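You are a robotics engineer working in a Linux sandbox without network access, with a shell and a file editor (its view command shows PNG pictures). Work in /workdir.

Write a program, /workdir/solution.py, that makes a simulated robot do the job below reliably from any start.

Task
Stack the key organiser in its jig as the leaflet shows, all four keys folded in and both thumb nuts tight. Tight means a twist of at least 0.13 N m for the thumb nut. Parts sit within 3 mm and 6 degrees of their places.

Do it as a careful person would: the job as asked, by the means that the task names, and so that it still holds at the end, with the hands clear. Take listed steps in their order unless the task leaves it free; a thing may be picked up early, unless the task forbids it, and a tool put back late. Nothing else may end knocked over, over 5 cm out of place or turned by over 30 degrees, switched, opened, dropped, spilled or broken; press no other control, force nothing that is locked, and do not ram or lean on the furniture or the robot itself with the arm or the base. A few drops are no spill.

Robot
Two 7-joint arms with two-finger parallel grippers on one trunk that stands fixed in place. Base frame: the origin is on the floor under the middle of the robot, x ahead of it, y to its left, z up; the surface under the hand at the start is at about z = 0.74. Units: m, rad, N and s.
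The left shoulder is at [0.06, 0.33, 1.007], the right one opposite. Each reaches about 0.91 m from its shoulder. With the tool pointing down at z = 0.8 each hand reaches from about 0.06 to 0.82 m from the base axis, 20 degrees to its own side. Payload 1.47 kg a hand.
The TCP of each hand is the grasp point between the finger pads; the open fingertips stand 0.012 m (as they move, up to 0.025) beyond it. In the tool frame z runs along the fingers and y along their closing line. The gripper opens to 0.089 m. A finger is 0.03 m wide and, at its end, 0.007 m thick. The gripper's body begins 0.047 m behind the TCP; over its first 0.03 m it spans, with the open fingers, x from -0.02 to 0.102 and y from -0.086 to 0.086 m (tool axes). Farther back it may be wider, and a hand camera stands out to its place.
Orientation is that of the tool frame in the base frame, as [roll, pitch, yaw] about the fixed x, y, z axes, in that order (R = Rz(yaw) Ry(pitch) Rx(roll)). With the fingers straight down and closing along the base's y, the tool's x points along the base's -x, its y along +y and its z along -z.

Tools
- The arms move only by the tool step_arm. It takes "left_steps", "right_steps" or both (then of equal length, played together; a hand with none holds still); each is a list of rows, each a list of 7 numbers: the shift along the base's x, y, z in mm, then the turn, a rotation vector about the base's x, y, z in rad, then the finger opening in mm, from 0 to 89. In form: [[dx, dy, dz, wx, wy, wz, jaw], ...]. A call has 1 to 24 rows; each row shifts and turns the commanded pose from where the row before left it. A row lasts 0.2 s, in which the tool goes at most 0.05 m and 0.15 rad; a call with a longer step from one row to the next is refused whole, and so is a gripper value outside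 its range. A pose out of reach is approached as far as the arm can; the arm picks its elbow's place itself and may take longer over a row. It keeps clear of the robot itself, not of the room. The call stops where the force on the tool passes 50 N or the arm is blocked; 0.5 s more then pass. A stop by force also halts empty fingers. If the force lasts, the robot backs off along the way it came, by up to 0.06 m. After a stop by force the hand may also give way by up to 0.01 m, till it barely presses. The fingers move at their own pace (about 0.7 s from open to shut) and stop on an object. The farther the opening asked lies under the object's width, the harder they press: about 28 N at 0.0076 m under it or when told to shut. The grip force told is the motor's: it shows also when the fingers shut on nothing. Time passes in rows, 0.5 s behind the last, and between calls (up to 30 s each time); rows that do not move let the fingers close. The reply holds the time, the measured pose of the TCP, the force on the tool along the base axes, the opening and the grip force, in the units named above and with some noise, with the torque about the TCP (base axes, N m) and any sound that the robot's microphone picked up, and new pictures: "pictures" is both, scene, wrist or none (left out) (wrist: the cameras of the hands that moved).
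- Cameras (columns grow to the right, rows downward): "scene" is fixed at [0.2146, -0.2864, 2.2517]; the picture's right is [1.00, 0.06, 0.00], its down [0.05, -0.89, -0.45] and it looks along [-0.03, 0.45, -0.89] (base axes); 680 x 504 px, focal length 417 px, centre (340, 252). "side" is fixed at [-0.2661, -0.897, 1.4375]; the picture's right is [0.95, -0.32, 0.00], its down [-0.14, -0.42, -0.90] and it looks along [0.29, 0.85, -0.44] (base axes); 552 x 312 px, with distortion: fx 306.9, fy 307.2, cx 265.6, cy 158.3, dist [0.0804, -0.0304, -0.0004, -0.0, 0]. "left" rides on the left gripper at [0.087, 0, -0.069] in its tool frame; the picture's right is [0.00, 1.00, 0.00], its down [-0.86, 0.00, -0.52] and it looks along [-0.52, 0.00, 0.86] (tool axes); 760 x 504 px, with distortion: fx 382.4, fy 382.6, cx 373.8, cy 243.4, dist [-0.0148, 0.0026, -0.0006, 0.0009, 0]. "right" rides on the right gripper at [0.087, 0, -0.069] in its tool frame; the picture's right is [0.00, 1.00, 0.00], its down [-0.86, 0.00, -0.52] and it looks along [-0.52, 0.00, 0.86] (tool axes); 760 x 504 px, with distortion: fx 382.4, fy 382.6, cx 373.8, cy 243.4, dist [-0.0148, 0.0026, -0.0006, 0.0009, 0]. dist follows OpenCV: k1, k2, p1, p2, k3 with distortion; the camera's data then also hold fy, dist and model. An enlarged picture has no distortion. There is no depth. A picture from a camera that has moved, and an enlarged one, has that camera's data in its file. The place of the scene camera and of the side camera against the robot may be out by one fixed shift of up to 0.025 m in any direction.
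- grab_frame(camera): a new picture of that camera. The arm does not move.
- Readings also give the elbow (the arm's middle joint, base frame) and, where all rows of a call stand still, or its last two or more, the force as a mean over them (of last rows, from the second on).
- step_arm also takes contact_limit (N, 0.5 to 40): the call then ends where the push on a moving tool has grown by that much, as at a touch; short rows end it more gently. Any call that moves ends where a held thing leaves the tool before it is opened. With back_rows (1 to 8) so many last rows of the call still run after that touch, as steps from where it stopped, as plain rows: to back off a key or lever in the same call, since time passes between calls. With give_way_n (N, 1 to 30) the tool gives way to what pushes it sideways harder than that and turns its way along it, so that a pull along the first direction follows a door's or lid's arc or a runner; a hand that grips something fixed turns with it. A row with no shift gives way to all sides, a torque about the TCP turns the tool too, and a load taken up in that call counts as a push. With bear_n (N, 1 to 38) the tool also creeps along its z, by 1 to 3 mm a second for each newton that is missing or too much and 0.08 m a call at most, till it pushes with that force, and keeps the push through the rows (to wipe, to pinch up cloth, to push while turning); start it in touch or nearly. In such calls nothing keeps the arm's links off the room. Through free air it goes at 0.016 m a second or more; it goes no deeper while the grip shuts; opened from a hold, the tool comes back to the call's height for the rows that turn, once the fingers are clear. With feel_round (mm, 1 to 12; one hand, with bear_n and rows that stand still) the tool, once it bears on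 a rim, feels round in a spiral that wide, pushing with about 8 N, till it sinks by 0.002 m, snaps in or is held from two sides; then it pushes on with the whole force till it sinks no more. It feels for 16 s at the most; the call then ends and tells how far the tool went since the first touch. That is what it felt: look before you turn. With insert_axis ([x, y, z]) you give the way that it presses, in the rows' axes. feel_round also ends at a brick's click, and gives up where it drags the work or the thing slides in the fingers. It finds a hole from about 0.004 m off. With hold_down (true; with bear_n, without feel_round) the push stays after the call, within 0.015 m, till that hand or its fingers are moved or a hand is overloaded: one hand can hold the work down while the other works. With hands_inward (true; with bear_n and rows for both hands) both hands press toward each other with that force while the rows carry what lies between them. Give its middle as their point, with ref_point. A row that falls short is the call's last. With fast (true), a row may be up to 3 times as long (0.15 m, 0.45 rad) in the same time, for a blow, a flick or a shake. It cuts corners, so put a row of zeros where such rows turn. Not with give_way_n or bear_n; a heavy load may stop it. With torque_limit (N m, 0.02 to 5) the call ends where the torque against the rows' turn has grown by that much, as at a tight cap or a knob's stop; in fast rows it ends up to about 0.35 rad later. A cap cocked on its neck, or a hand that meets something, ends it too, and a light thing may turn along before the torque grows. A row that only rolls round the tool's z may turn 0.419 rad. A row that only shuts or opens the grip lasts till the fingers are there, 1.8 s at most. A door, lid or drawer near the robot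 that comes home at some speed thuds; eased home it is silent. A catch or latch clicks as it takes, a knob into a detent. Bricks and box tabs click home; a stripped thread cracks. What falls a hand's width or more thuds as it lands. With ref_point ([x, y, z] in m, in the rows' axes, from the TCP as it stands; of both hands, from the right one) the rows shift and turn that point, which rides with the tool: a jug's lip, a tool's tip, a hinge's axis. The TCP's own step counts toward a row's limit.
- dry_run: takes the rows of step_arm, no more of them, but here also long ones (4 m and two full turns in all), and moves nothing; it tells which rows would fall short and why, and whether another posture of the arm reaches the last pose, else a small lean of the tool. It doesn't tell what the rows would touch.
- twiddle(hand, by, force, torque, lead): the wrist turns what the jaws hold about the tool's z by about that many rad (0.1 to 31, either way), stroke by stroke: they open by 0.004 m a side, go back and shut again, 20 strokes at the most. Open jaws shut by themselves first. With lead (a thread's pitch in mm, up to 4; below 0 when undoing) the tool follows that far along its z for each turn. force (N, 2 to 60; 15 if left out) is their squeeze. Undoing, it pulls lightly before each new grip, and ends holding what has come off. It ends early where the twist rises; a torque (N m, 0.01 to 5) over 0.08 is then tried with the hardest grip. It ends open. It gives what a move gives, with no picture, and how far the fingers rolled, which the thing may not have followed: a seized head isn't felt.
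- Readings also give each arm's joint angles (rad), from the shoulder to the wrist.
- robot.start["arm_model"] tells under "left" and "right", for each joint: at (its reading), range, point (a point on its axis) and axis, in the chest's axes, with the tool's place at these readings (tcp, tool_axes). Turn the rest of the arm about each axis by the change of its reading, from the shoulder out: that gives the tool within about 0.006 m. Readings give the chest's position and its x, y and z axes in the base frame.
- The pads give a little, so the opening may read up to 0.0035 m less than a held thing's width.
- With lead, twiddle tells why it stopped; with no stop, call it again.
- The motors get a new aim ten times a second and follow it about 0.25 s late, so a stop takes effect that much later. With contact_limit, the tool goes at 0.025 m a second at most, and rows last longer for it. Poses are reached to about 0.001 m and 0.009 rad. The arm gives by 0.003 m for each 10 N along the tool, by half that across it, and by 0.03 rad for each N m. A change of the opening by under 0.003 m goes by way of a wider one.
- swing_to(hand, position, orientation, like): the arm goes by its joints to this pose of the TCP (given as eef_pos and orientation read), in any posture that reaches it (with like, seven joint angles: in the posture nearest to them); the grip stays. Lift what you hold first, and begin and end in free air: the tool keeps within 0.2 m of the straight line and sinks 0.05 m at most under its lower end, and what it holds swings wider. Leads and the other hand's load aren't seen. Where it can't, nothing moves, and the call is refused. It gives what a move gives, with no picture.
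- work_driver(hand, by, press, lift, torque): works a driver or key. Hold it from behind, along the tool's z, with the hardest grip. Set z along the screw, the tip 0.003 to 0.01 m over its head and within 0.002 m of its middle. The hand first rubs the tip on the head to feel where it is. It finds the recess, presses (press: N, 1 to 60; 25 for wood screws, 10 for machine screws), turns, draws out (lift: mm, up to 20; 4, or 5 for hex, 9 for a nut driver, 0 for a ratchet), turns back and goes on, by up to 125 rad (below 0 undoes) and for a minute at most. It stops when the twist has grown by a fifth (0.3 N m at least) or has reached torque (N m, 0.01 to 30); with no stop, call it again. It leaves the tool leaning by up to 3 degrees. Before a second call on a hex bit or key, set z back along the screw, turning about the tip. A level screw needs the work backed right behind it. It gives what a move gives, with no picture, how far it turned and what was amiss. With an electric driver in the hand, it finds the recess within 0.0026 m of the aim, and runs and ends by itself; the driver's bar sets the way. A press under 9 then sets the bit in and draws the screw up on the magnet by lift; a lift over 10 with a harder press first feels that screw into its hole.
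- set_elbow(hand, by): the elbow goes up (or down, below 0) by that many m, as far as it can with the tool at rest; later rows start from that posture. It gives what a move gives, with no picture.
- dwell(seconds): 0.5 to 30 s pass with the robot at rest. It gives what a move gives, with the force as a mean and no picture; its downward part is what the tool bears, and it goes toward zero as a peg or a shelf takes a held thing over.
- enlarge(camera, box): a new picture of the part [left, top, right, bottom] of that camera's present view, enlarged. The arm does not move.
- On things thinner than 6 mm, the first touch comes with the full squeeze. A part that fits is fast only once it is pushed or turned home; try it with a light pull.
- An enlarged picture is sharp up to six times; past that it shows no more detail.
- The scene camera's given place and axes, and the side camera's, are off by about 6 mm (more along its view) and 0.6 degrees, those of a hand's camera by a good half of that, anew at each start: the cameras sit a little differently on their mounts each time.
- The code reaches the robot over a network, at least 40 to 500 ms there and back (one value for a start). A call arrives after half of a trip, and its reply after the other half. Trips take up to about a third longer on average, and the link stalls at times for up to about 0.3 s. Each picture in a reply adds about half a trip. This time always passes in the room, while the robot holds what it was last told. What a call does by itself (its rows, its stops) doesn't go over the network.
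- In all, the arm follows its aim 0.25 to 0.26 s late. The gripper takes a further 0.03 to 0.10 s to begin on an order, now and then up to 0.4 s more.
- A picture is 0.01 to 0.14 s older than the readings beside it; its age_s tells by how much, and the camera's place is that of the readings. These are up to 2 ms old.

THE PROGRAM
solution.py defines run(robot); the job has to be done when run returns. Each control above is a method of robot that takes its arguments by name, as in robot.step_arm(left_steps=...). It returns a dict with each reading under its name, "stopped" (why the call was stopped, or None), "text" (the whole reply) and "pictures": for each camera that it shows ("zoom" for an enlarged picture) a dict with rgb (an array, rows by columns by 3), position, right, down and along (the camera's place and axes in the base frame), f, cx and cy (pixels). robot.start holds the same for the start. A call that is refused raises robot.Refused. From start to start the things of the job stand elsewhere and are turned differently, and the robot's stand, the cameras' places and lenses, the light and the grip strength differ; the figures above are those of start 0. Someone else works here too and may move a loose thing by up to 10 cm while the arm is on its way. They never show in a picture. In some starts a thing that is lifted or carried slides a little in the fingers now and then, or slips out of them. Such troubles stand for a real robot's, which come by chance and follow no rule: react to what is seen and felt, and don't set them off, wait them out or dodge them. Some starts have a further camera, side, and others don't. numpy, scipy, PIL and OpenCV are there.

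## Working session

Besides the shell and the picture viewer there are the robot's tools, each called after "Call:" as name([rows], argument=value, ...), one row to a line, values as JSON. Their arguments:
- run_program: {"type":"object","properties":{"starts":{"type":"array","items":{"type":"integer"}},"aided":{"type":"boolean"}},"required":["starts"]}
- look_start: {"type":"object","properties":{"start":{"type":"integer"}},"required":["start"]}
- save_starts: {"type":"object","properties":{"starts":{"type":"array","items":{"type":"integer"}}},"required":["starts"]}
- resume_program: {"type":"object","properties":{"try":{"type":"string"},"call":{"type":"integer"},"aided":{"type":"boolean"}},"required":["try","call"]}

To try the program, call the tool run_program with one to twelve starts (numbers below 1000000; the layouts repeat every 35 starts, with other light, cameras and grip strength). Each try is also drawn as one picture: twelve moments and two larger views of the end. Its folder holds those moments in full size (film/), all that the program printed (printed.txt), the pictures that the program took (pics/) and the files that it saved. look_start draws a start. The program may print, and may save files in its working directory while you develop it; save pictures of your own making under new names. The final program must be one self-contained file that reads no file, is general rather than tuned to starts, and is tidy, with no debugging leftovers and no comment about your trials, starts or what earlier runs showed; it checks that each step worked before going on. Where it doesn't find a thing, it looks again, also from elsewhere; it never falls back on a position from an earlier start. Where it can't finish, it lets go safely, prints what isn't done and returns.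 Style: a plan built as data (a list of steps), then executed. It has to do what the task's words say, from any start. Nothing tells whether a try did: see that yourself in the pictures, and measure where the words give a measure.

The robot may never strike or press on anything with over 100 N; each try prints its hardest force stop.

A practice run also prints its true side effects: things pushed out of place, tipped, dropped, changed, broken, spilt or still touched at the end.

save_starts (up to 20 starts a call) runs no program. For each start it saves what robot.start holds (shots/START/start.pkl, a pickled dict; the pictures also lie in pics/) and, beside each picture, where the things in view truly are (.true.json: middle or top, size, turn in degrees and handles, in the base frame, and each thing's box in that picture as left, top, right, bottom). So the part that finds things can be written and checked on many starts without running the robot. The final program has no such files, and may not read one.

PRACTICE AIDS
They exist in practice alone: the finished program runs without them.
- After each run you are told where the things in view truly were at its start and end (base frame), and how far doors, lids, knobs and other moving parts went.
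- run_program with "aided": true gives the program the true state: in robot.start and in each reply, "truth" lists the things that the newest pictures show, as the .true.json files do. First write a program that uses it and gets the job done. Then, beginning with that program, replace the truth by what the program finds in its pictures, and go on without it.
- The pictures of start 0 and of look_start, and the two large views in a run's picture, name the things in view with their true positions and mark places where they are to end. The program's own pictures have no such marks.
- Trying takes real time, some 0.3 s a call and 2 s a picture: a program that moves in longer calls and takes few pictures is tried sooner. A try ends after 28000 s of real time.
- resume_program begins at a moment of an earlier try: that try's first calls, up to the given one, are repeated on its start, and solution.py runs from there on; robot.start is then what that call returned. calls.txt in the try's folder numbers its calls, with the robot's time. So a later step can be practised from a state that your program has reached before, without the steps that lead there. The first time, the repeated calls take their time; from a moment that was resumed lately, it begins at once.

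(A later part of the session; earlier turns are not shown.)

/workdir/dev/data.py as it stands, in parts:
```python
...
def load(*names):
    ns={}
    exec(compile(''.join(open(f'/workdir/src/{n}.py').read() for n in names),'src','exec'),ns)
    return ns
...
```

```bash
cd /workdir; cat src/f_grip.py src/g_job.py
```

```text
# ---------------------------------------------------------------- choosing a grip

SPARE = 12.0                                # reach that an arm keeps in hand
ROLL_MARGIN = 25 * DEG
OPENING = 9.0                               # how much wider than a part the fingers open
DETOUR = 9.0                                # the cost of setting a part down to take it afresh
PITCHES = np.array([0, 2, 4, 6, 9, 12, 15, 18, 21, 24, 27, -2, -4, -6, -9, -12, -15, -18, -21, -24, -27]) * DEG
SLIDES = np.array([0.0, 4.0, -4.0, 8.0, -8.0])


@dataclass
class Grip:
    """A way to take a part."""
    cost: float
    hand: Hand
    part: Part
    pose: np.ndarray                        # of the hand as it shuts
    held: np.ndarray                        # of the part in the hand
    direct: bool                            # whether it can go on to its seat in this grip


def holds(kind):
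    """Poses of the hand in a part's frame, by yaw, pitch and slide along the pads."""
    yaws = np.arange(0, 360, 180 if kind.symmetry else 10) * DEG
    spins = np.array([turn(z=yaw) @ DOWN for yaw in yaws])
    pitches = np.array([turn(y=pitch) for pitch in PITCHES])
    slides = np.array([shift(x=slide) for slide in SLIDES])
    return spins[:, None, None] @ pitches[:, None] @ slides


def judge(hand, relief, kind, poses, tipping, drop=0.0):
    """Makes poses of the hand at a part fit the arm's reach and the room. Returns costs, poses and lifts."""
    shape = poses.shape[:-2]
    poses, tipped = hand.within_reach(poses.reshape(-1, 4, 4), SPARE)
    fit = (tipped <= tipping) & (abs(hand.roll_at(poses) - np.pi) < np.pi - ROLL_MARGIN)
    cost, lift = np.full(len(poses), np.inf), np.zeros(len(poses))
    fingers, body = hand_shape(kind.width, kind.width + OPENING)
    lift[fit] = np.maximum(relief.lift(poses[fit], fingers) - drop, -kind.depth)
    poses[:, 2, 3] += lift
    bite = kind.height - lift[fit] - kind.width / 2 * abs(poses[fit, 2, 1])
    cost[fit] = ((tipped[fit] / (2 * DEG)) ** 2 + 10 * ramp(bite, min(kind.height, 6), 0) ** 2 + 100 * ramp(bite, 1.0, -1.0)
                 + relief.crowding(poses[fit], body) + ramp(hand.spare_reach(poses[fit]), 30, SPARE) / 2)
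    return cost.reshape(shape), poses.reshape(*shape, 4, 4), lift.reshape(shape)


def level(pose):
    return shift(*place_of(pose)) @ turn(z=heading(pose))


def plan_grip(bench, hand, part, seat, near=None):
    """The best way for a hand to take a part that is to go to a seat; it keeps near an earlier pose."""
    kind, relief = part.kind, bench.relief(part)
    ways = holds(kind)
    pitches = PITCHES[:, None]
    cost, poses, lift = judge(hand, relief, kind, level(part.pose) @ ways, 10 * DEG)
    cost += (pitches / np.where(pitches > 0, 12 * DEG, 9 * DEG)) ** 2 + 0.7 * (SLIDES / 8) ** 2
    cost += 0.2 * abs(hand.roll_at(poses) - np.pi)
    if near is not None:
        cost += 3 * np.linalg.norm(poses[..., :3, :3] - near[:3, :3], axis=(-2, -1))
    onward, seated, seat_lift = judge(hand, relief, kind, seat @ ways, 5 * DEG, drop=1.0)
    if kind is NUT:
        onward += (slant(seated) / (1.2 * DEG)) ** 2 + np.where(SLIDES != 0, np.inf, 0)
    if kind.symmetry != 1:
        best = onward.argmin(axis=0)[None]
        onward, seat_lift = (np.take_along_axis(values, best, axis=0) for values in (onward, seat_lift))
    onward = onward + np.where(abs(poses[..., 2, 1]) > np.sin(4 * DEG), np.inf, 0)
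    if kind is LYING_NUT:
        onward, cost = onward + np.inf, cost + np.where(abs(pitches) < 20 * DEG, np.inf, 0)
    detour = 5 * DETOUR if part.laid_down else DETOUR
    total = cost + np.minimum(onward, detour)
    at = np.unravel_index(total.argmin(), total.shape)
    direct = onward[at] < detour
    extra = max(np.broadcast_to(seat_lift, lift.shape)[at] - lift[at], 0) if direct else 0
    return Grip(total[at], hand, part, raised(poses[at], extra), inverse(raised(ways[at], lift[at] + extra)), direct)


def plan_arrival(bench, hand, part, held, targets):
    """The best of the poses that a held part may take. Returns its cost and the hand's pose there."""
    relief = bench.relief(part)
    poses, tipped = hand.within_reach(targets @ inverse(held), SPARE)
    poses[:, :3, 3] += place_of(targets) - place_of(poses @ held)
    fingers, body = hand_shape(part.kind.width, part.kind.width + OPENING)
    roll = abs(hand.roll_at(poses) - np.pi)
    cost = ((tipped / (2 * DEG)) ** 2 + np.maximum(relief.lift(poses, fingers) - 1, 0) ** 2
            + relief.crowding(poses, body) + ramp(hand.spare_reach(poses), 30, SPARE) / 2
            + 0.2 * abs(hand.roll_at(poses) - hand.roll_at(hand.aim)) + 100 * (roll > np.pi - 0.6 * ROLL_MARGIN))
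    return cost.min(), poses[cost.argmin()]


def alike(kind, pose):
    """All poses in which a part sits as it does in this one."""
    return np.array([pose @ turn(z=yaw * DEG) for yaw in range(0, 360, {0: 10, 1: 360, 2: 180}[kind.symmetry])])


# ---------------------------------------------------------------- doing the job

CRUISE, HOVER = 805.0, POST_TOP + 7         # heights of the fingertips under way, and of a part over its post
OVERHEAD = 360.0                            # height of a camera over the table for a survey
TWIST, THREAD = 0.2, 0.8                    # N m for a nut, and its pitch


class Mishap(Exception):
    """Something went otherwise than planned."""


class Job:
    """The actions of the plan. Each returns True once it has seen that it is done."""

    def __init__(self, robot, wanted):
        self.robot, self.wanted = robot, list(wanted)
        self.hands = [Hand(robot, side) for side in ("left", "right")]
        self.busy = list(self.hands)
        self.bench = self.grip = None
        self.surveys = 0

    # ------------------------------------------------ getting about

    def go(self, hand, target):
        """Takes a hand to a pose: over the top of things unless it is close by, then gently down."""
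        for other in [other for other in self.busy if other is not hand]:
            self.park(other)
        self.busy = [hand]
        self.travel(hand, target)

    def travel(self, hand, target):
        stopped = None
        if np.linalg.norm((target - hand.aim)[:2, 3]) > 12 or np.linalg.norm(turn_between(hand.aim, target)) > 0.25:
            height = self.safe_height(hand, target)
            ends = [hand.within_reach(raised(end, max(height - end[2, 3], 0)), SPARE / 2)[0] for end in (hand.aim, target)]
            stopped = hand.move(*ends)
            if target[2, 3] >= height and not stopped:
                return
        stopped = stopped or hand.move(target, stride=5, contact_limit=8)
        if stopped:
            raise Mishap(stopped)

    def safe_height(self, hand, target):
        if self.bench is None:
            return min(hand.aim[2, 3], target[2, 3])
        relief = self.bench.relief()
        path = np.array(hand.line(hand.aim, target, 15, hand.roll))
        points = np.vstack(hand_shape(0, max(hand.jaw, hand.gap)))
        clear = path[:, 2, 3] + relief.depths(relief.wide, path, points).max(axis=1)
        return max(CRUISE, clear.max() + 8)

    def rise(self, hand, height):
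        stopped = hand.move(raised(hand.aim, height), stride=8)
        if stopped:
            raise Mishap(stopped)

    def park(self, hand):
        self.travel(hand, hand_pose((400, 430 * hand.sign, 1020), np.pi))
        self.busy = [other for other in self.busy if other is not hand]

    def look_from(self, hand, pose):
        hand.jaw = 89.0
        self.go(hand, hand.within_reach(pose, 2 * SPARE)[0])
        return hand.look()

    # ------------------------------------------------ looking

    def find_jig(self):
        left, right = self.hands
        for hand, x, y in ((left, 600, 150), (left, 520, 400), (right, 600, -150), (left, 680, 0), (right, 520, -400)):
            camera = shift(x, y, TABLE + OVERHEAD + 50) @ turn(z=np.arctan2(y, x) / 2 + 90 * DEG) @ DOWN
            jig = spot_jig(self.look_from(hand, camera @ inverse(MOUNT)))
            if jig is not None:
                self.bench = Bench(jig)
                return True
        raise Mishap("the jig is not in sight")

    def over_jig(self, way):
        return self.bench.jig @ turn(z=way) @ shift(z=CRUISE + 20 - TABLE) @ DOWN

    def survey(self):
        """Maps the table and finds the loose parts, each time from other places."""
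        hands = [hand for hand in self.hands if hand.within_reach(self.over_jig(0), SPARE)[1] < 25 * DEG]
        aside, ahead = ((0, 40), (50, 90), (-50, 0))[self.surveys % 3]
        views = []
        for hand, stations in zip(hands, np.array_split([200, 60, -100, -260], len(hands))):
            cameras = [self.bench.jig @ shift(x + aside, ahead, OVERHEAD) @ DOWN for x in stations]
            own = [self.look_from(hand, camera @ inverse(MOUNT)) for camera in cameras]
            if hand.lens.grey is None:
                close = [self.look_from(hand, self.over_jig(way)) for way in (0, np.pi)]
                self.bench.jig = calibrate(close + own, self.bench.jig, 0.3 if views else 10)
                hand.lens.grey = np.mean([table_grey(view, self.bench.jig) for view in own], axis=0)
            views += own
        self.surveys += 1
        self.bench.map_ground(views)
        self.bench.find_parts(views, self.wanted)
        return True

    def on_post(self, hand, kind, seat):
        """Looks for a part at its seat or higher up its post. Returns its pose."""
        view = hand.look()
        pose = find_shifted(view, kind, seat, [0], np.arange(0, POST_TOP + 1.5 - seat[2, 3]), [0, -7, 7, -14, 14],
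                            [1, 1, 1, 0.04, 0.04, 0.1 if kind.symmetry else 0])
        if agreement([view], kind.edges, pose) < 0.3:
            raise Mishap(f"no {kind.name} is seen on the post")
        return pose

    def see_held(self, grip):
        """Looks how the part sits in the fingers."""
        hand, kind = grip.hand, grip.part.kind
        view = hand.look()
        self.check_held(grip)
        pose = find_shifted(view, kind, hand.pose @ grip.held, np.arange(-8, 9), np.arange(-4, 5), np.arange(-24, 25, 6),
                            [1.5, 0.7, 1.5, 0, 0, 0.03 if kind.symmetry else 0])
        if agreement([view], kind.edges, pose) > 0.25:
            grip.held = inverse(hand.pose) @ pose

    # ------------------------------------------------ handling a part

    def check_held(self, grip):
        if grip.hand.gap < grip.part.kind.width - 5:
            raise Mishap(f"the {grip.part.kind.name} is not in the fingers")

    def choose_grip(self, kind, seat):
        hands = [hand for hand in self.hands if hand.lens.grey is not None]
        grips = [plan_grip(self.bench, hand, part, seat) for hand in hands for part in self.bench.named(kind)]
        grip = min(grips, key=lambda grip: grip.cost + 0.3 * (grip.hand not in self.busy), default=None)
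        if grip is None or grip.cost > 60:
            raise Mishap(f"no {kind.name} is seen where a hand can take it")
        return grip

    def pick(self, grip, seat):
        """Homes in on a part and lifts it. Returns the grip as it came to be."""
        hand, part = grip.hand, grip.part
        hand.jaw = part.kind.width + OPENING
        for height in (55, 20):
            self.go(hand, raised(grip.pose, height))
            pose = find_near(hand.look(), part.kind, part.pose)
            if pose is None:
                raise Mishap(f"the {part.kind.name} is not where it was seen")
            part.pose = pose
            grip = plan_grip(self.bench, hand, part, seat, near=grip.pose)
        self.go(hand, raised(grip.pose, 15))
        if hand.lower(grip.pose, stride=2.5) and hand.pose[2, 3] > part.pose[2, 3] + part.kind.height:
            raise Mishap(f"the fingers met something over the {part.kind.name}")
        hand.set_jaw(0)
        self.grip = grip
        self.check_held(grip)
        if hand.gap > part.kind.width + 2:
            raise Mishap(f"the {part.kind.name} is askew in the fingers")
        grip.held[:3, 3] = place_of(inverse(hand.pose) @ part.pose) * [1, 0, 1]
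        self.rise(hand, 15 if part.pose[2, 3] < RIB + 1 else HOVER - part.pose[2, 3])
        self.check_held(grip)
        return grip

    def set_down(self, grip):
        """Lays the held part on the bare table. A nut that lay on its side is tipped so that it falls flat."""
        hand, part = grip.hand, grip.part
        spot, middle = self.bench.free_spot(part)
        lying = part.kind is LYING_NUT
        if lying:
            tipping = turn(y=48 * DEG * np.sign((grip.held[:3, :3].T @ [0, 0, 1])[0]))
            targets = alike(NUT, spot) @ shift(z=10.5) @ tipping @ shift(z=-8.7)
        else:
            targets = alike(TOP_BAR if part.kind.symmetry else NUT, spot) @ shift(-middle)
        _, pose = plan_arrival(self.bench, hand, part, grip.held, targets)
        self.go(hand, raised(pose, 15))
        self.check_held(grip)
        hand.lower(raised(pose, -4))
        part.pose = level(shift(z=TABLE - (hand.pose @ grip.held)[2, 3]) @ hand.pose @ grip.held)
        part.laid_down = True
        self.let_go(hand)
        if lying:
            self.survey()

    def let_go(self, hand):
        hand.release(max(hand.gap, 18) + OPENING)
        self.grip = None
        self.rise(hand, 32)

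    def insert(self, grip, seat):
        """Brings the held part over its post and down it. Returns whether it went down."""
        hand, part = grip.hand, grip.part
        slack = {TOP_BAR: 1.2, NUT: POST_TOP - 1.8 - seat[2, 3]}.get(part.kind, 2.2)
        for radius in (3.0, 4.0):
            for first in (True, False):
                cost, pose = plan_arrival(self.bench, hand, part, grip.held, alike(part.kind, seat))
                if cost > 2 * DETOUR or (part.kind is NUT and slant(pose) > 6 * DEG):
                    return False
                self.go(hand, raised(pose, HOVER - seat[2, 3]))
                if first:
                    self.see_held(grip)
            hand.lower(raised(pose, -1.5))
            for _ in range(4):
                self.check_held(grip)
                if (hand.pose @ grip.held)[2, 3] - seat[2, 3] < slack:
                    return True
                if hand.feel(radius) < 0.5:
                    break
            self.rise(hand, HOVER - (hand.pose @ grip.held)[2, 3])
        return False

    def turn_nut(self, hand, angle):
        """Turns the nut between the fingers on. Returns whether it came tight."""
        hand.read(self.robot.twiddle(hand=hand.side, by=angle, force=15, torque=TWIST, lead=THREAD))
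        hand.aim, hand.jaw, self.grip = hand.pose, NUT.width + OPENING, None
        return "torque asked for" in (hand.reply["stopped"] or "")

    def straddle(self, part, height, *without):
        """Sets open fingers, as upright as may be, on either side of a part on a post. Returns the hand."""
        relief, options = self.bench.relief(part, *without), []
        for hand in [hand for hand in self.hands if hand.lens.grey is not None]:
            pitches = np.arange(-12, 13, 3) * DEG if part.kind.symmetry else [0.0]
            poses = np.array([spin @ DOWN @ turn(y=pitch) for pitch in pitches
                              for spin in alike(TOP_BAR if part.kind.symmetry else NUT, part.pose)])
            cost, poses, _ = judge(hand, relief, part.kind, raised(poses, height), 6 * DEG)
            cost += (slant(poses) / (6 * DEG)) ** 2 + 0.2 * abs(hand.roll_at(poses) - hand.roll) + (hand not in self.busy)
            options.append((cost.min(), hand, poses[cost.argmin()]))
        _, hand, pose = min(options, key=lambda option: option[0])
        hand.jaw = part.kind.width + OPENING
        self.go(hand, raised(pose, HOVER + 15 - pose[2, 3]))
        return hand, pose

    # ------------------------------------------------ the steps

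    def seat(self, post, height):
        return self.bench.jig @ shift(post, 0, height - TABLE) @ turn(z=np.pi * (post > 0))

    def stack(self, kind, post, height):
        seat = self.seat(post, height)
        grip = self.pick(self.choose_grip(kind, seat), seat)
        hand, part = grip.hand, grip.part
        if not (grip.direct and self.insert(grip, seat)):
            self.set_down(grip)
            return False
        placed = min(alike(kind, seat), key=lambda pose: np.linalg.norm(turn_between(pose, hand.pose @ grip.held)))
        if kind is NUT:
            self.turn_nut(hand, 12)
        self.let_go(hand)
        part.pose = self.on_post(hand, kind, placed)
        if kind is not NUT and (distance(part.pose, seat) > 2.6 or slant(part.pose) > 6 * DEG):
            print(f"The {kind.name} has not gone down to its seat; taking it again.")
            return False
        part.pose = placed if kind is not NUT else raised(placed, part.pose[2, 3] - height)
        self.bench.loose.remove(part)
        self.bench.stacked.append(part)
        self.wanted.remove(kind)
        return True

    def square(self, post):
        """Pinches the heads of the keys on a post so that they lie in line with the bars."""
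        lowest = min(self.bench.stacked, key=lambda part: distance(part.pose, self.seat(post, TABLE)))
        hand, pose = self.straddle(lowest, 1.0, *self.bench.stacked)
        self.go(hand, pose)
        hand.set_jaw(0)
        squared = abs(hand.gap - lowest.kind.width) < 1.0
        self.let_go(hand)
        return squared

    def tighten(self, post, height):
        seat = self.seat(post, height)
        nut = min(self.bench.stacked, key=lambda part: distance(part.pose, raised(seat, 5)))
        hand, pose = self.straddle(Part(NUT, seat), 1.5, nut)
        self.go(hand, pose)
        tight = any(self.turn_nut(hand, 14) for _ in range(4))
        self.let_go(hand)
        return tight and self.on_post(hand, NUT, seat)[2, 3] - height < 1.8

    def withdraw(self):
        for hand in list(self.busy):
            self.park(hand)
        return True

    def recover(self):
        """Frees the hand after a mishap; what it still holds, it lays down."""
        for hand in self.busy:
            hand.follow([hand.aim] * 3)
            if self.grip is not None and abs(hand.gap - self.grip.part.kind.width + 1.5) < 3.5:
                self.set_down(self.grip)
            elif hand.pose[2, 3] < CRUISE:
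                self.let_go(hand)
        self.grip = None


# ---------------------------------------------------------------- the plan

@dataclass
class Step:
    text: str
    action: object
    arguments: tuple = ()


LEFT, RIGHT = POST_SPAN, -POST_SPAN
LOWER_KEYS, SPACERS, UPPER_KEYS, BAR, NUTS = 758.3 + np.cumsum([0, 5, 3, 5, 4])
ATTEMPTS = 8

PLAN = [
    Step("find the jig", Job.find_jig),
    Step("find the parts", Job.survey),
    Step("put the red key on the left post", Job.stack, (RED_KEY, LEFT, LOWER_KEYS)),
    Step("put the blue key on the right post", Job.stack, (BLUE_KEY, RIGHT, LOWER_KEYS)),
    Step("put a spacer on the left post", Job.stack, (SPACER, LEFT, SPACERS)),
    Step("put a spacer on the right post", Job.stack, (SPACER, RIGHT, SPACERS)),
    Step("put the yellow key on the left post", Job.stack, (YELLOW_KEY, LEFT, UPPER_KEYS)),
    Step("put the green key on the right post", Job.stack, (GREEN_KEY, RIGHT, UPPER_KEYS)),
    Step("put the top bar on both posts", Job.stack, (TOP_BAR, 0.0, BAR)),
    Step("fold the right keys fully in", Job.square, (RIGHT,)),
    Step("fold the left keys fully in", Job.square, (LEFT,)),
    Step("start a nut on the left post", Job.stack, (NUT, LEFT, NUTS)),
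    Step("tighten the left nut", Job.tighten, (LEFT, NUTS)),
    Step("start a nut on the right post", Job.stack, (NUT, RIGHT, NUTS)),
    Step("tighten the right nut", Job.tighten, (RIGHT, NUTS)),
    Step("take the hands away", Job.withdraw),
]


def carry_out(job, step):
    """Tries a step till it is done; after a mishap the hand is freed and the table looked over anew."""
    upset = False
    for _ in range(ATTEMPTS):
        try:
            if upset:
                job.recover()
                if job.surveys:
                    job.survey()
            upset = False
            if step.action(job, *step.arguments):
                return True
        except (Mishap, job.robot.Refused) as mishap:
            print(f"While trying to {step.text}: {mishap}.")
            upset = True
    return False


def run(robot):
    job = Job(robot, [step.arguments[0] for step in PLAN if step.action is Job.stack])
    for number, step in enumerate(PLAN):
        if not carry_out(job, step):
            carry_out(job, Step("let go", lambda job: job.recover() or job.withdraw()))
            print("Not done: " + "; ".join(left.text for left in PLAN[number:-1]) + ".")
            return
    print("The key organiser is stacked and both nuts are tight.")
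```

```bash
cd /workdir; cat dev/tail.py dev/build.py dev/rp.py dev/t_show.py dev/t_plan.py dev/ls.py dev/t_bias.py dev/t_yaw.py; ls dev runs
```

```text
# ======== dev logging
import pickle, sys
np.set_printoptions(suppress=True, linewidth=200, precision=1)
LOG = []; DEV = {}
def _t(): return max(h.reply['clock'] for h in DEV['job'].hands)
def _rel(p): return inverse(DEV['job'].bench.jig) @ p
_look = Hand.look
def look(self):
    v = _look(self); job = DEV['job']; f = sys._getframe(1); tag = f.f_code.co_name
    pic = dict(self.reply['pictures'][self.side]); name = f's{len(LOG):02d}_{tag}.png'
    cv2.imwrite(name, np.asarray(pic.pop('rgb'))[..., ::-1])
    loc = f.f_locals; part = loc.get('part') or (loc['grip'].part if 'grip' in loc else None)
    kind = loc.get('kind') or (part.kind if part else None)
    exp = loc['seat'] if tag == 'on_post' else self.pose @ loc['grip'].held if tag == 'see_held' else part.pose if part else None
    LOG.append(dict(tag=tag, side=self.side, pose=self.pose, pic=pic, file=name, gap=self.gap, truth=self.reply.get('truth'), t=self.reply['clock'],
                    mount=self.lens.mount.copy(), grey=self.lens.grey, jig=job.bench.jig if job.bench else None, kind=kind and ('lying' if kind is LYING_NUT else kind.name), expect=exp))
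    pickle.dump(LOG, open('log.pkl', 'wb')); return v
Hand.look = look
def _wrap(cls, name, show):
    old = getattr(cls, name)
    def new(self, *a, **k):
        r = old(self, *a, **k); s = show(self, r, *a, **k)
        if s: print(f'  {_t():.0f} {name} {s}', flush=True)
        return r
    setattr(cls, name, new)
def _pose(p): return f'{place_of(p)} h{heading(p)/DEG:.0f} s{slant(p)/DEG:.0f}'
def _grip(g): return f'{g.hand.side[0]} {g.part.kind.name} c{g.cost:.1f} {"direct" if g.direct else "VIA"} slant{slant(g.pose)/DEG:.0f} held{place_of(g.held)} gap{g.hand.gap:.1f} roll{g.hand.roll_at(g.pose)/DEG:.0f}'
_init = Job.__init__
def init(self, *a): _init(self, *a); DEV['job'] = self
Job.__init__ = init
_wrap(Job, 'pick', lambda s, r, *a: _grip(r))
_wrap(Job, 'see_held', lambda s, r, g: _pose(g.held))
_wrap(Job, 'insert', lambda s, r, g, seat: f'{r} {place_of(inverse(seat) @ g.hand.pose @ g.held)} F{g.hand.reply[g.hand.side + "_wrist_force"]}')
_wrap(Hand, 'feel', lambda s, r, *a: f'{r:.1f}')
_wrap(Job, 'on_post', lambda s, r, h, k, seat: _pose(inverse(seat) @ r))
_wrap(Job, 'set_down', lambda s, r, g: _pose(g.part.pose))
_wrap(Job, 'turn_nut', lambda s, r, h, a: f'{r} rolled {h.reply.get("fingers rolled")} {place_of(_rel(h.pose))} s{slant(h.pose)/DEG:.1f} {h.reply["stopped"] if not r else ""}')
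_wrap(Job, 'find_jig', lambda s, r: _pose(s.bench.jig))
_wrap(Bench, 'find_parts', lambda s, r, *a: _pose(s.jig) + ' | ' + ' '.join(f'{"LY" if p.kind is LYING_NUT else p.kind.name[:3]}{place_of(p.pose).round().astype(int)}' for p in s.loose))
_wrap(Hand, 'set_jaw', lambda s, r, o: f'{s.gap:.1f}' if o == 0 and sys._getframe(2).f_code.co_name == 'square' else None)
"""build.py [dev] [extra-file]: writes solution.py"""
import glob,sys
s=''.join(open(f).read() for f in sorted(glob.glob('/workdir/src/*.py')))
if 'dev' in sys.argv[1:2]:
    s+=open('/workdir/dev/tail.py').read()
    for f in sys.argv[2:]: s+=open(f).read() if f.endswith('.py') else f+'\n'
compile(s,'solution','exec'); open('/workdir/solution.py','w').write(s); print(len(s.splitlines()),'lines')
"replay helpers"
import pickle,glob,sys,time,os,numpy as np,cv2
sys.path.insert(0,'/workdir/dev')
from mont import mont
np.set_printoptions(suppress=True,linewidth=220,precision=1)
exec(compile(''.join(open(f).read() for f in sorted(glob.glob('/workdir/src/*.py'))),'src','exec'),globals())
KIND={'red key':RED_KEY,'blue key':BLUE_KEY,'yellow key':YELLOW_KEY,'green key':GREEN_KEY,'white spacer':SPACER,'spacer':SPACER,'orange top bar':TOP_BAR,'top bar':TOP_BAR,'thumb nut':NUT,'lying':LYING_NUT}
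ALL=[RED_KEY,BLUE_KEY,YELLOW_KEY,GREEN_KEY,SPACER,SPACER,TOP_BAR,NUT,NUT]
def views(run):
    d=f'/workdir/runs/{run}'; L=pickle.load(open(d+'/log.pkl','rb')); lens={}
    for l in L: lens[l['side']]=Lens(l['mount'],l['grey'])
    V=[]
    for l in L:
        v=View(dict(l['pic'],rgb=cv2.imread(d+'/'+l['file'])[...,::-1]),l['pose'],l['gap'],lens[l['side']]); v.l=l; v.gap=l['gap']; v.side=l['side']; v.tag=l['tag']; V.append(v)
    for side in lens:
        if lens[side].grey is None:
            W=[v for v in V if v.side==side and v.l['jig'] is not None]; J=L[-1]['jig']
            J=calibrate(W,J,0.3 if len(lens)>1 else 10); L[-1]['jig']=J; lens[side].grey=np.mean([table_grey(v,J) for v in W if v.pose[2,3]>900],axis=0)
    return V,L[-1]['jig']
def stations(V): return [v for v in V if v.tag=='look_from' and v.l['jig'] is not None and v.pose[2,3]>900][:4]
def tpose(t):
    k=KIND[t['name']]; c=np.array(t['centre'])*1000
    P=shift(*c)@turn(z=t['yaw']*DEG)@shift(-15 if k.symmetry==1 else 0,0,-k.height/2)
    for z in (740,748,756,758.3,763.3,766.3,771.3):
        if abs(P[2,3]-z)<0.9: P[2,3]=z
    return P
def draw(v,edges,pose,im=None,col=(0,255,0),S=1):
    if im is None: im=cv2.resize(v.rgb.astype('u1')[...,::-1],None,fx=S,fy=S,interpolation=cv2.INTER_CUBIC)
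    px,n,seen=v.trace(edges,pose)
    for p in px[seen]: cv2.circle(im,tuple(((p+.5)*S-.5).round().astype(int)),0,col,-1)
    return im
def hmap(H):
    im=cv2.applyColorMap(np.clip(np.sqrt(np.maximum(H-740,0))*16,0,255).astype('u1').T.copy(),cv2.COLORMAP_TURBO); return im
class FakeRobot:
    class Refused(Exception): pass
    start={s+k:v for s,y in(('left',.2),('right',-.2)) for k,v in {'_eef_pos':[.4,y,1.0],'_orientation':[3.14,0,0],'_finger_gap':.089,'_joint angles':[0]*7}.items()}
"t_show.py run:idx ... : crop round the expected part, with expected (red) and fitted (green) outlines"
from rp import *
C={}; ims=[]
for a in sys.argv[1:]:
    run,idx=a.split(':')
    if run not in C: C[run]=views(run)
    V,J=C[run]
    for i in idx.split(','):
        v=V[int(i)]; l=v.l; k=KIND[l['kind']]; E=l['expect']
        if v.tag=='see_held': r=find_held(v,k,inverse(v.pose)@E) if 'find_held' in globals() else find_shifted(v,k,E,np.arange(-8,9),np.arange(-4,5),np.arange(-24,25,6),[1.5,.7,1.5,0,0,.03 if k.symmetry else 0])
        elif v.tag=='on_post': r=find_shifted(v,k,E,[0],np.arange(0,POST_TOP+1.5-E[2,3]),[0,-7,7,-14,14],[1,1,1,.04,.04,.1 if k.symmetry else 0])
        else: r=find_near(v,k,E)
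        S=3; im=draw(v,k.edges,E,col=(0,0,255),S=S)
        if r is not None: im=draw(v,k.edges,r,im,S=S)
        c=(v.project(place_of(E))*S).astype(int); w=200
        im=cv2.copyMakeBorder(im,w,w,w,w,0)[c[1]:c[1]+2*w,c[0]:c[0]+2*w]
        im=(255*(im/255.)**0.65).astype('u1'); cv2.putText(im,f'{run[-2:]}:{i} {v.tag}',(4,16),0,0.5,(0,255,255)); ims.append(im)
        T=[t for t in l['truth'] or [] if KIND.get(t['name']) and KIND[t['name']].name==k.name]
        if T:
            t=min(T,key=lambda t:distance(tpose(t),E)); F=v.pose if v.tag=='see_held' else E
            print(a[:11],i,v.tag,k.name,'exp',place_of(inverse(F)@E),'fit',None if r is None else place_of(inverse(F)@r),'true',place_of(inverse(F)@tpose(t)),'tilt',t['tilt'],'yaw',t['yaw'],'gap',round(v.gap,1),'agree %.2f'%agreement([v],k.edges,E),'' if r is None else '%.2f s%.0f'%(agreement([v],k.edges,r),slant(r)/DEG))
mont(ims,min(4,len(ims)),w=400,h=400)
from rp import *
from truth import things
import re
JIG={6:(680,115),20:(680,65),22:(730,15),26:(730,15),27:(730,115),31:(506,456),32:(730,115)}
def bench_of(n):
    T=things(n); bb=[t for t in T if t['name']=='bottom bar']
    J=shift(*(np.array(bb[0]['centre'][:2])*1000 if bb else JIG[n]),740)@turn(z=(135 if n==31 else 90)*DEG)
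    b=Bench(J); b.bare[:,YS>205]=False
    def box(c,yaw,size,top):
        g=level_grid(inverse(shift(*c)@turn(z=yaw))@J,XS,YS,740); m=(abs(g[...,0])<size[0]/2)&(abs(g[...,1])<size[1]/2); b.ground[m]=np.maximum(b.ground[m],top); b.bare[m]=False; return g,m
    for t in T:
        c=[t['centre'][0]*1000,t['centre'][1]*1000,0]
        if t['name']=='ribbed beech board': box(c,t['yaw']*DEG,(130,190),748)
        if t['name']=='leaflet':
            Lf=shift(*c)@turn(z=heading(J)+wrap(2*(t['yaw']*DEG-heading(J)))/2)@shift(0,96); g=level_grid(inverse(Lf)@J,XS,YS,740)
            b.ground=np.maximum(b.ground,740+np.minimum((5-g[...,1])*1.376,270)*(abs(g[...,0])<215))
        if t['name'] in KIND:
            P=tpose(t); k=KIND[t['name']]
            if t['tilt']>45: k=LYING_NUT; P=shift(*c[:2],740)
            b.loose.append(Part(k,P))
    box([*carry(J,[[-350,-85,0]])[0][:2],0],heading(J),(90,115),910); box([*carry(J,[[-440,75,0]])[0][:2],0],heading(J),(110,110),910)
    if not any(t['name']=='leaflet' for t in T): b.ground=np.maximum(b.ground,740+np.minimum((-92-YS)*1.376,270)*(abs(XS[:,None]-33)<215))
    return b,any(t['name']=='leaflet' for t in T)
def short(g):
    G=inverse(g.held); p=np.arcsin(np.clip(G[2,0],-1,1))/DEG
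    return f"{g.hand.side[0].upper()}{p:.0f}"+(f"/{abs(np.arcsin(g.pose[2,1]))/DEG:.0f}" if abs(g.pose[2,1])>0.02 else '')+(f"x{g.held[0,3]:.0f}" if abs(g.held[0,3])>2.5 else '')+(f"({g.cost-(0 if g.direct else DETOUR):.0f})" if g.cost-(0 if g.direct else DETOUR)>4 else '')
for n in map(int,sys.argv[1:]) if sys.argv[1:] else range(35):
    job=Job(FakeRobot,ALL); job.bench,lf=bench_of(n); b=job.bench; out=[]
    for h in job.hands: h.lens.grey=1 if (n!=31 or h.side=='left') else None
    for st in PLAN:
        if st.action is not Job.stack: continue
        kind,post,z=st.arguments; seat=job.seat(post,z); s=kind.name[:2]+':'
        for k in range(3):
            try: g=job.choose_grip(kind,seat)
            except Mishap as m: s+='FAIL'; break
            s+=short(g); job.busy=[g.hand]; g.hand.aim=g.pose; part=g.part
            if g.direct:
                c,p=plan_arrival(b,g.hand,part,g.held,alike(kind,seat)); tilt=slant(p@g.held)/DEG
                s+=(f'[c{c:.0f}]' if c>4 else '')+(f'[t{tilt:.0f}]' if tilt>1.5 else ''); part.pose=seat; b.loose.remove(part); b.stacked.append(part); break
            spot,mid=b.free_spot(part); part.pose=spot@shift(-mid); s+='>'; part.laid_down=True
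            if part.kind is LYING_NUT: part.kind=NUT
        out.append(s)
    print(n,' '.join(out),flush=True)
import pickle,sys
for run in sys.argv[1:]:
    L=pickle.load(open(f'/workdir/runs/{run}/log.pkl','rb')); print(run,' '.join(f"{i}:{l['tag'][:4]}{(l['kind'] or '')[:2]}" for i,l in enumerate(L) if l['tag']!='look_from'))
from rp import *
R={}
for run in sys.argv[1:]:
    V,J=views(run)
    for v in V:
        if v.tag!='pick' or v.l['kind']=='lying': continue
        k=KIND[v.l['kind']]; E=v.l['expect']; T=[t for t in v.l['truth'] if KIND.get(t['name']) is k]
        if not T: continue
        t=min(T,key=lambda t:distance(tpose(t),E)); P=tpose(t)
        if P[2,3]>757 or distance(P,E)>4: continue
        r=find_near(v,k,P); X=level(v.pose)[:3,:3]; f=adjust([v],k.edges,lambda by:nudged(r,by),[3,3,5,0,0,0.2])
        R.setdefault((k.name[-3:],'far' if v.pose[2,3]-P[2,3]>40 else 'near'),[]).append(np.r_[((place_of(r)-place_of(P))@X)[:2],((place_of(f)-place_of(P))@X)])
np.set_printoptions(precision=2)
for k in sorted(R): print(k,len(R[k]),np.mean(R[k],0),np.std(R[k],0))
import pickle,sys
for run in sys.argv[1:]:
    L=pickle.load(open(f'/workdir/runs/{run}/log.pkl','rb')); last={}; out=[]
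    for i,l in enumerate(L):
        for t in l['truth'] or []:
            if 'key' in t['name'] and 0.7595<t['centre'][2]<0.772 and last.get(t['name'])!=t['yaw']:
                last[t['name']]=t['yaw']; out.append(f"{i}{l['tag'][:4]}{(l['kind'] or '')[:2]}:{t['name'][0]}{abs(t['yaw']):.0f}")
    print(run,' '.join(out))
dev:
ba.py
build.py
data.py
exp_head.py
exp_nut.py
exp_over.py
exp_stack.py
exp_tw.py
fit0.py
lib0.py
ls.py
mont.py
mount0.pkl
rp.py
sheet_left0.png
sheet_left1.png
sheet_left2.png
sheet_right0.png
sheet_right1.png
sheet_right2.png
sheet_scene0.png
sheet_scene1.png
sheet_scene2.png
summ.py
t_aim.py
t_bias.py
t_cal.py
t_close.py
t_col.py
t_geo.py
t_jig.py
t_map.py
t_plan.py
t_show.py
t_sur.py
t_yaw.py
tail.py
truth.py
v.png
v0.png
v1.png
v2.png
x_fine.py

runs:
003_start0
004_start0
005_start0
006_start0
007_start0
008_start0
009_start0
010_start36
010_start37
010_start38
010_start39
010_start40
010_start41
010_start42
010_start43
010_start44
010_start45
010_start46
010_start66
011_start0
012_start0
013_start0
014_start0
015_start0
016_start43
016_start48
016_start61
016_start66
017_start47
017_start70
017_start75
017_start78
018_start0
```

```bash
cd /workdir; cat dev/x_fine.py dev/truth.py dev/mont.py; cat runs/018_start0/printed.txt | head -60; for r in 47 70 75 78; do python3 dev/ls.py 017_start$r; done; ls runs/017_start70 | head -20
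```

```text
def run(robot):
    job=Job(robot,[]); L,R=job.hands
    R.move(hand_pose((400,-430,1020),np.pi))
    L.jaw=31; L.move(hand_pose((620,250,900),np.pi/2)); L.move(hand_pose((680,65,815),-np.pi/2))
    for k in range(3): L.follow([L.aim]); print('rest',place_of(L.pose).round(2)-place_of(L.aim))
    np.set_printoptions(precision=2)
    for d in ((.3,0,0),(0,.3,0),(0,0,-.6)):
        out=[]
        for k in range(10):
            L.follow([shift(*d)@L.aim,shift(*d)@L.aim]); out.append(place_of(L.pose)-place_of(L.aim))
        print(d); print(np.array(out).T)
    L.move(hand_pose((450,130,1000),np.pi))
    L.jaw=31
    for yaw in (np.pi,np.pi/2):
        L.move(hand_pose((450,130,1000),yaw))
        cam=shift(450,-190,1060)@turn(x=-75*DEG)@turn(z=0)
        cam=shift(470,-150,1130)@np.array([[1,0,0,0],[0,-.26,.966,0],[0,-.966,-.26,0],[0,0,0,1.]]); cam[:3,:3]=Rotation.from_matrix(cam[:3,:3]).as_matrix()
        R.move(hand_pose((470,-220,1030),-np.pi/2,(0,-.5))); R.move(cam@inverse(MOUNT))
        v=R.look(); im=v.rgb.astype('u1')[...,::-1]; im=cv2.resize((255*(im/255.)**.6).astype('u1'),None,fx=2,fy=2,interpolation=cv2.INTER_CUBIC)
        for p in v.project(carry(L.pose,np.vstack(hand_shape(22,31)))): cv2.circle(im,tuple((2*p).astype(int)),1,(0,255,0),-1)
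        cv2.imwrite(f'hand{yaw:.0f}.png',im)
import json,glob,pickle
def things(n):
    out={}
    for f in glob.glob(f'/workdir/shots/{n}/pics/*.true.json'):
        for t in json.load(open(f))['things']:
            out[(t['name'],tuple(t['centre']))]=t
    return list(out.values())
if __name__=='__main__':
  for n in range(35):
    s=pickle.load(open(f'/workdir/shots/{n}/start.pkl','rb'))
    print('==',n,'L',s['left_eef_pos'],'R',s['right_eef_pos'],list(s['pictures']), 'f',s['pictures']['left']['f'], s['chest position'])
    for t in sorted(things(n),key=lambda t:t['name']):
        print('   ',t['name'],t['centre'],t['size'],t['yaw'],t['foot_top_z'])
import sys,cv2,numpy as np,os
def mont(files,cols,out='/workdir/dev/v.png',w=760,h=504,label=True):
    ims=[]
    for f in files:
        im=cv2.imread(f) if isinstance(f,str) else f
        sc=min(w/im.shape[1],h/im.shape[0])
        im=cv2.resize(im,None,fx=sc,fy=sc,interpolation=cv2.INTER_AREA if sc<1 else cv2.INTER_CUBIC)
        c=np.zeros((h,w,3),np.uint8); c[:im.shape[0],:im.shape[1]]=im[:h,:w]
        if label and isinstance(f,str): cv2.putText(c,os.path.basename(f)[:-4],(4,16),0,0.55,(0,255,255),1,cv2.LINE_AA)
        ims.append(c)
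    while len(ims)%cols: ims.append(np.zeros((h,w,3),np.uint8))
    cv2.imwrite(out,np.vstack([np.hstack(ims[i:i+cols]) for i in range(0,len(ims),cols)]))
if __name__=='__main__':
    cols=int(sys.argv[1]); w=int(sys.argv[2])
    mont(sys.argv[3:],cols,w=w,h=int(w*504/760))
rest [-0.6  0.2 -0.3]
rest [-0.6  0.2 -0.3]
rest [-0.6  0.2 -0.3]
(0.3, 0, 0)
[[-0.86 -0.46 -0.46 -1.16 -0.36 -0.66 -0.86 -1.16 -0.26 -0.66]
 [ 0.17  0.37  1.47  0.37  0.37  0.37  0.57  0.57  0.37  0.37]
 [-0.3  -0.2   0.   -1.2  -1.1  -1.    0.2   0.   -0.1  -0.1 ]]
(0, 0.3, 0)
[[ 0.04  0.04  0.04  0.24  0.04  0.14  0.14  0.04 -0.16 -0.16]
 [ 0.17  0.97  0.57  0.27  1.37  0.97  0.67  0.07  0.77  0.37]
 [-0.2  -0.1  -0.1  -1.2  -1.3  -1.2  -1.2   0.   -0.1  -0.1 ]]
(0, 0, -0.6)
[[ 0.04 -0.26 -0.16 -0.16 -0.06 -0.06 -0.16 -0.16 -0.16 -0.36]
 [ 0.47  0.77  0.77  0.57  0.57  0.57  0.67  0.67 -0.53  0.57]
 [-0.6  -1.3  -0.6  -1.1  -0.4   0.2  -0.2   0.5   0.1  -0.4 ]]
017_start47 9:pickre 10:pickre 11:see_re 12:on_pre 13:pickbl 14:pickbl 15:see_bl 16:on_pbl 17:picksp 18:picksp 19:see_sp 20:on_psp 21:picksp 22:picksp 23:see_sp 28:picksp 29:picksp 34:picksp 35:picksp 40:picksp 41:picksp 58:picksp 59:picksp
017_start70 9:pickre 10:pickre 11:see_re 12:on_pre 13:pickbl 14:pickbl 15:see_bl 16:on_pbl 17:picksp 18:picksp 19:see_sp 20:on_psp 25:picksp 26:picksp 27:see_sp 28:on_psp 29:pickye 30:pickye 31:see_ye 32:on_pye 33:pickgr 34:pickgr 35:see_gr 36:on_pgr 37:pickgr 38:pickgr 43:pickgr 44:pickgr 45:see_gr 46:on_pgr 47:pickto 48:pickto 49:see_to 50:on_pto 51:pickth 52:pickth 53:see_th 54:on_pth 55:on_pth 56:pickth 57:pickth 62:pickth 63:pickth 68:pickth 69:pickth 74:pickth 75:pickth 80:pickth 81:pickth 86:pickth 87:pickth 92:pickth 93:pickth 98:pickth 99:pickth
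017_start75 9:pickre 10:pickre 11:see_re 12:on_pre 13:pickbl 14:pickbl 15:see_bl 16:on_pbl 17:pickbl 18:pickbl 19:see_bl 20:on_pbl 21:picksp 22:picksp 27:picksp 28:picksp 29:see_sp 30:on_psp 31:picksp 32:picksp 33:see_sp 34:on_psp 35:pickye 36:pickye 37:see_ye 38:on_pye 39:pickgr 40:pickgr 41:see_gr 42:on_pgr 43:pickto 44:pickto 45:see_to 46:on_pto 47:pickth 48:pickth 53:pickly 54:pickly 59:pickth 60:pickth 65:pickth 66:pickth 71:pickth 72:pickth 77:pickth 78:pickth 83:pickth 84:pickth 89:pickth 90:pickth
017_start78 9:pickre 10:pickre 11:see_re 12:on_pre 13:pickbl 14:pickbl 15:see_bl 16:on_pbl 17:picksp 18:picksp 19:see_sp 20:on_psp 21:picksp 22:picksp 23:see_sp 28:picksp 29:picksp 30:see_sp 31:on_psp 32:pickye 33:pickye 34:see_ye 35:on_pye 36:pickgr 37:pickgr 38:see_gr 39:on_pgr 40:pickto 41:pickto 42:see_to 43:on_pto
calls.txt
film
film.png
log.pkl
pics
printed.txt
s00_look_from.png
s01_look_from.png
s02_look_from.png
s03_look_from.png
s04_look_from.png
s05_look_from.png
s06_look_from.png
s07_look_from.png
s08_look_from.png
s09_pick.png
s10_pick.png
s11_see_held.png
s12_on_post.png
s13_pick.png
```

```bash
cd /workdir; cat runs/017_start70/printed.txt; python3 - <<'E'
import pickle
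L=pickle.load(open('runs/017_start70/log.pkl','rb'))
for t in L[20]['truth']: print(t)
E
```

```text
  68 find_parts [680.   65.1 740. ] h90 s0 | spa[ 677 -113  756] thu[605  34 740] thu[735  59 740] top[ 731 -146  756] blu[671 269 756] yel[534 276 756] gre[625 271 756] red[580 273 756] spa[ 585 -306  748]
  112 pick l red key c0.3 direct slant0 held[-0.3  0.  -0.2] gap21.9 roll93
  118 see_held [-0.2  0.  -0.1] h0 s0
  128 feel 14.6
  128 insert True [ 1.1 -0.7  0.6] F[-0.8, -0.1, 0.9]
  132 on_post [ 0.5 -0.7  0. ] h-0 s2
  148 pick l blue key c0.3 direct slant0 held[ 0.  -0.  -1.1] gap22.0 roll93
  159 see_held [-0.2 -0.1 -1.1] h0 s0
  182 feel 21.8
  182 insert True [ 1.9 -0.6  1.8] F[-1.9, -7.6, 4.6]
  189 on_post [ 0.3 -0.6 -0.1] h-1 s2
  208 pick l spacer c1.3 direct slant9 held[3.6 0.  0.8] gap19.6 roll176
  214 see_held [3.4 0.1 0.9] h-130 s9
  220 insert True [ 0.3 -0.2  0.7] F[-0.2, 0.2, 0.9]
  224 on_post [0.1 0.1 0.1] h-0 s1
While trying to put a spacer on the right post: no spacer is seen where a hand can take it.
  251 find_parts [680.   65.1 740. ] h90 s0 | thu[605  34 740] spa[ 673 -174  756] thu[735  59 740] yel[534 276 756] top[ 730 -146  756] gre[626 272 756]
  288 pick r spacer c0.3 direct slant2 held[-0.3  0.   0.7] gap19.8 roll164
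  294 see_held [-0.4  0.4  1. ] h-60 s2
  299 insert True [ 0.3 -0.5  0.2] F[-0.9, 0.0, 3.3]
  305 on_post [ 0.4 -0.4 -0. ] h0 s1
  327 pick l yellow key c0.3 direct slant0 held[ 0.3 -0.  -0.2] gap22.2 roll94
  333 see_held [ 0.3 -0.1 -0.3] h0 s0
  345 feel 16.4
  345 insert True [ 2.3 -0.6 -0. ] F[-0.2, 0.1, 1.3]
  349 on_post [ 0.2 -0.6 -0. ] h0 s1
  365 pick l green key c0.3 direct slant0 held[ 0.3  0.  -0. ] gap22.0 roll93
  376 see_held [ 0.1 -0.   0.2] h0 s0
  400 feel 24.1
  400 insert True [ 1.6  0.7 -0.3] F[0.8, -0.2, 0.3]
  404 on_post [ 0.3  1.  -0. ] h-1 s12
The green key has not gone down to its seat; taking it again.
While trying to put the green key on the right post: the green key is not in the fingers.
  459 find_parts [680.   65.1 740. ] h90 s0 | thu[735  59 740] thu[605  34 740] top[ 730 -147  756] gre[681  21 766]
  497 pick l green key c0.3 direct slant0 held[-0.   0.  -0.3] gap21.8 roll114
  499 see_held [-2.8 -0.1  3.3] h-179 s0
  509 feel 9.0
  513 feel 7.2
  513 insert True [ 0.5 -0.1 -0.8] F[-0.7, 1.1, 0.4]
  518 on_post [-0.3 -0.4  0. ] h-1 s1
  546 pick r top bar c1.3 direct slant9 held[ 0.   0.  -2.8] gap22.0 roll108
  552 see_held [-0.3  0.2 -2.7] h0 s9
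  557 insert True [ 0.4 -0.4 -0.4] F[0.0, 0.9, 0.3]
  562 on_post [-0.3 -0.2  0.1] h-0 s1
  569 set_jaw 22.0
  589 set_jaw 22.1
  610 pick l thumb nut c4.5 direct slant0 held[ 0.6 -0.   7.6] gap16.7 roll178
  615 see_held [0.2 0.2 7.4] h-120 s0
  620 insert True [0.6 0.  4.6] F[0.2, 0.4, -0.5]
  659 turn_nut False rolled 12.008 [45.3 -0.2 45.9] s0.5 None
  663 on_post [ 0.3 -1.5  0.2] h-0 s1
  724 turn_nut False rolled 13.998 [44.5  0.2 37.3] s0.8 None
  778 turn_nut True rolled 12.13 [45.1 -0.1 37.6] s1.3 
  783 on_post [0.1 0.1 0. ] h-0 s1
While trying to start a nut on the right post: the thumb nut is not in the fingers.
  828 find_parts [680.   65.1 740. ] h90 s0 | thu[735  53 740]
While trying to start a nut on the right post: the thumb nut is not in the fingers.
  885 find_parts [680.   65.1 740. ] h90 s0 | thu[735  55 740]
While trying to start a nut on the right post: the thumb nut is not in the fingers.
  938 find_parts [680.   65.1 740. ] h90 s0 | thu[735  55 740]
While trying to start a nut on the right post: the thumb nut is not in the fingers.
  1000 find_parts [680.   65.1 740. ] h90 s0 | thu[735  60 740]
While trying to start a nut on the right post: the thumb nut is not in the fingers.
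  1057 find_parts [680.   65.1 740. ] h90 s0 | thu[735  60 740]
While trying to start a nut on the right post: the thumb nut is not in the fingers.
  1111 find_parts [680.   65.1 740. ] h90 s0 | thu[735  60 740]
While trying to start a nut on the right post: the thumb nut is not in the fingers.
  1172 find_parts [680.   65.1 740. ] h90 s0 | thu[741  64 740]
While trying to start a nut on the right post: the thumb nut is not in the fingers.
Not done: start a nut on the right post; tighten the right nut.
{'name': 'red key', 'centre': [0.68, 0.094, 0.761], 'size': [0.052, 0.022, 0.005], 'yaw': -90.0, 'tilt': 0, 'foot_top_z': [0.759, 0.764]}
{'name': 'blue key', 'centre': [0.681, 0.036, 0.761], 'size': [0.052, 0.022, 0.005], 'yaw': 88.0, 'tilt': 0, 'foot_top_z': [0.759, 0.764]}
{'name': 'yellow key', 'centre': [0.533, 0.261, 0.758], 'size': [0.052, 0.022, 0.005], 'yaw': -93.0, 'tilt': 0, 'foot_top_z': [0.756, 0.761]}
{'name': 'green key', 'centre': [0.625, 0.257, 0.758], 'size': [0.052, 0.022, 0.005], 'yaw': -93.0, 'tilt': 0, 'foot_top_z': [0.756, 0.761]}
{'name': 'white spacer', 'centre': [0.68, 0.11, 0.765], 'size': [0.02, 0.02, 0.003], 'yaw': -74.0, 'tilt': 0, 'foot_top_z': [0.764, 0.767]}
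{'name': 'white spacer', 'centre': [0.673, -0.174, 0.757], 'size': [0.02, 0.02, 0.003], 'yaw': -93.0, 'tilt': 0, 'foot_top_z': [0.756, 0.759]}
{'name': 'orange top bar', 'centre': [0.73, -0.147, 0.758], 'size': [0.112, 0.022, 0.004], 'yaw': -93.0, 'tilt': 0, 'foot_top_z': [0.756, 0.76]}
{'name': 'thumb nut', 'centre': [0.735, 0.059, 0.745], 'size': [0.018, 0.018, 0.01], 'yaw': -5.0, 'tilt': 0, 'foot_top_z': [0.74, 0.75]}
{'name': 'thumb nut', 'centre': [0.605, 0.034, 0.745], 'size': [0.018, 0.018, 0.01], 'yaw': -11.0, 'tilt': 0, 'foot_top_z': [0.74, 0.75]}
{'name': 'bottom bar', 'centre': [0.68, 0.065, 0.768], 'size': [0.112, 0.022, 0.029], 'yaw': -90.0, 'tilt': 0, 'foot_top_z': [0.754, 0.783]}
{'name': 'ribbed beech board', 'centre': [0.602, 0.258, 0.748], 'size': [0.13, 0.19, 0.016], 'yaw': -93.0, 'tilt': 0, 'foot_top_z': [0.74, 0.756]}
{'name': 'leaflet', 'centre': [0.891, 0.068, 0.873], 'size': [0.42, 0.193, 0.265], 'yaw': -89.0, 'tilt': 0, 'foot_top_z': [0.74, 1.005]}
{'name': 'ribbed beech board', 'centre': [0.664, -0.144, 0.748], 'size': [0.13, 0.19, 0.016], 'yaw': -93.0, 'tilt': 0, 'foot_top_z': [0.74, 0.756]}
{'name': 'camera', 'centre': [0.605, -0.355, 0.781], 'size': [0.116, 0.11, 0.082], 'yaw': -90.0, 'tilt': 0, 'foot_top_z': [0.74, 0.822]}
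{'name': 'microphone', 'centre': [0.77, -0.285, 0.82], 'size': [0.084, 0.11, 0.16], 'yaw': -90.0, 'tilt': 0, 'foot_top_z': [0.74, 0.9]}
{'name': 'blue plug', 'centre': [0.72, -0.452, 0.746], 'size': [0.021, 0.013, 0.049], 'yaw': 0.0, 'tilt': 90, 'foot_top_z': [0.74, 0.753]}
```

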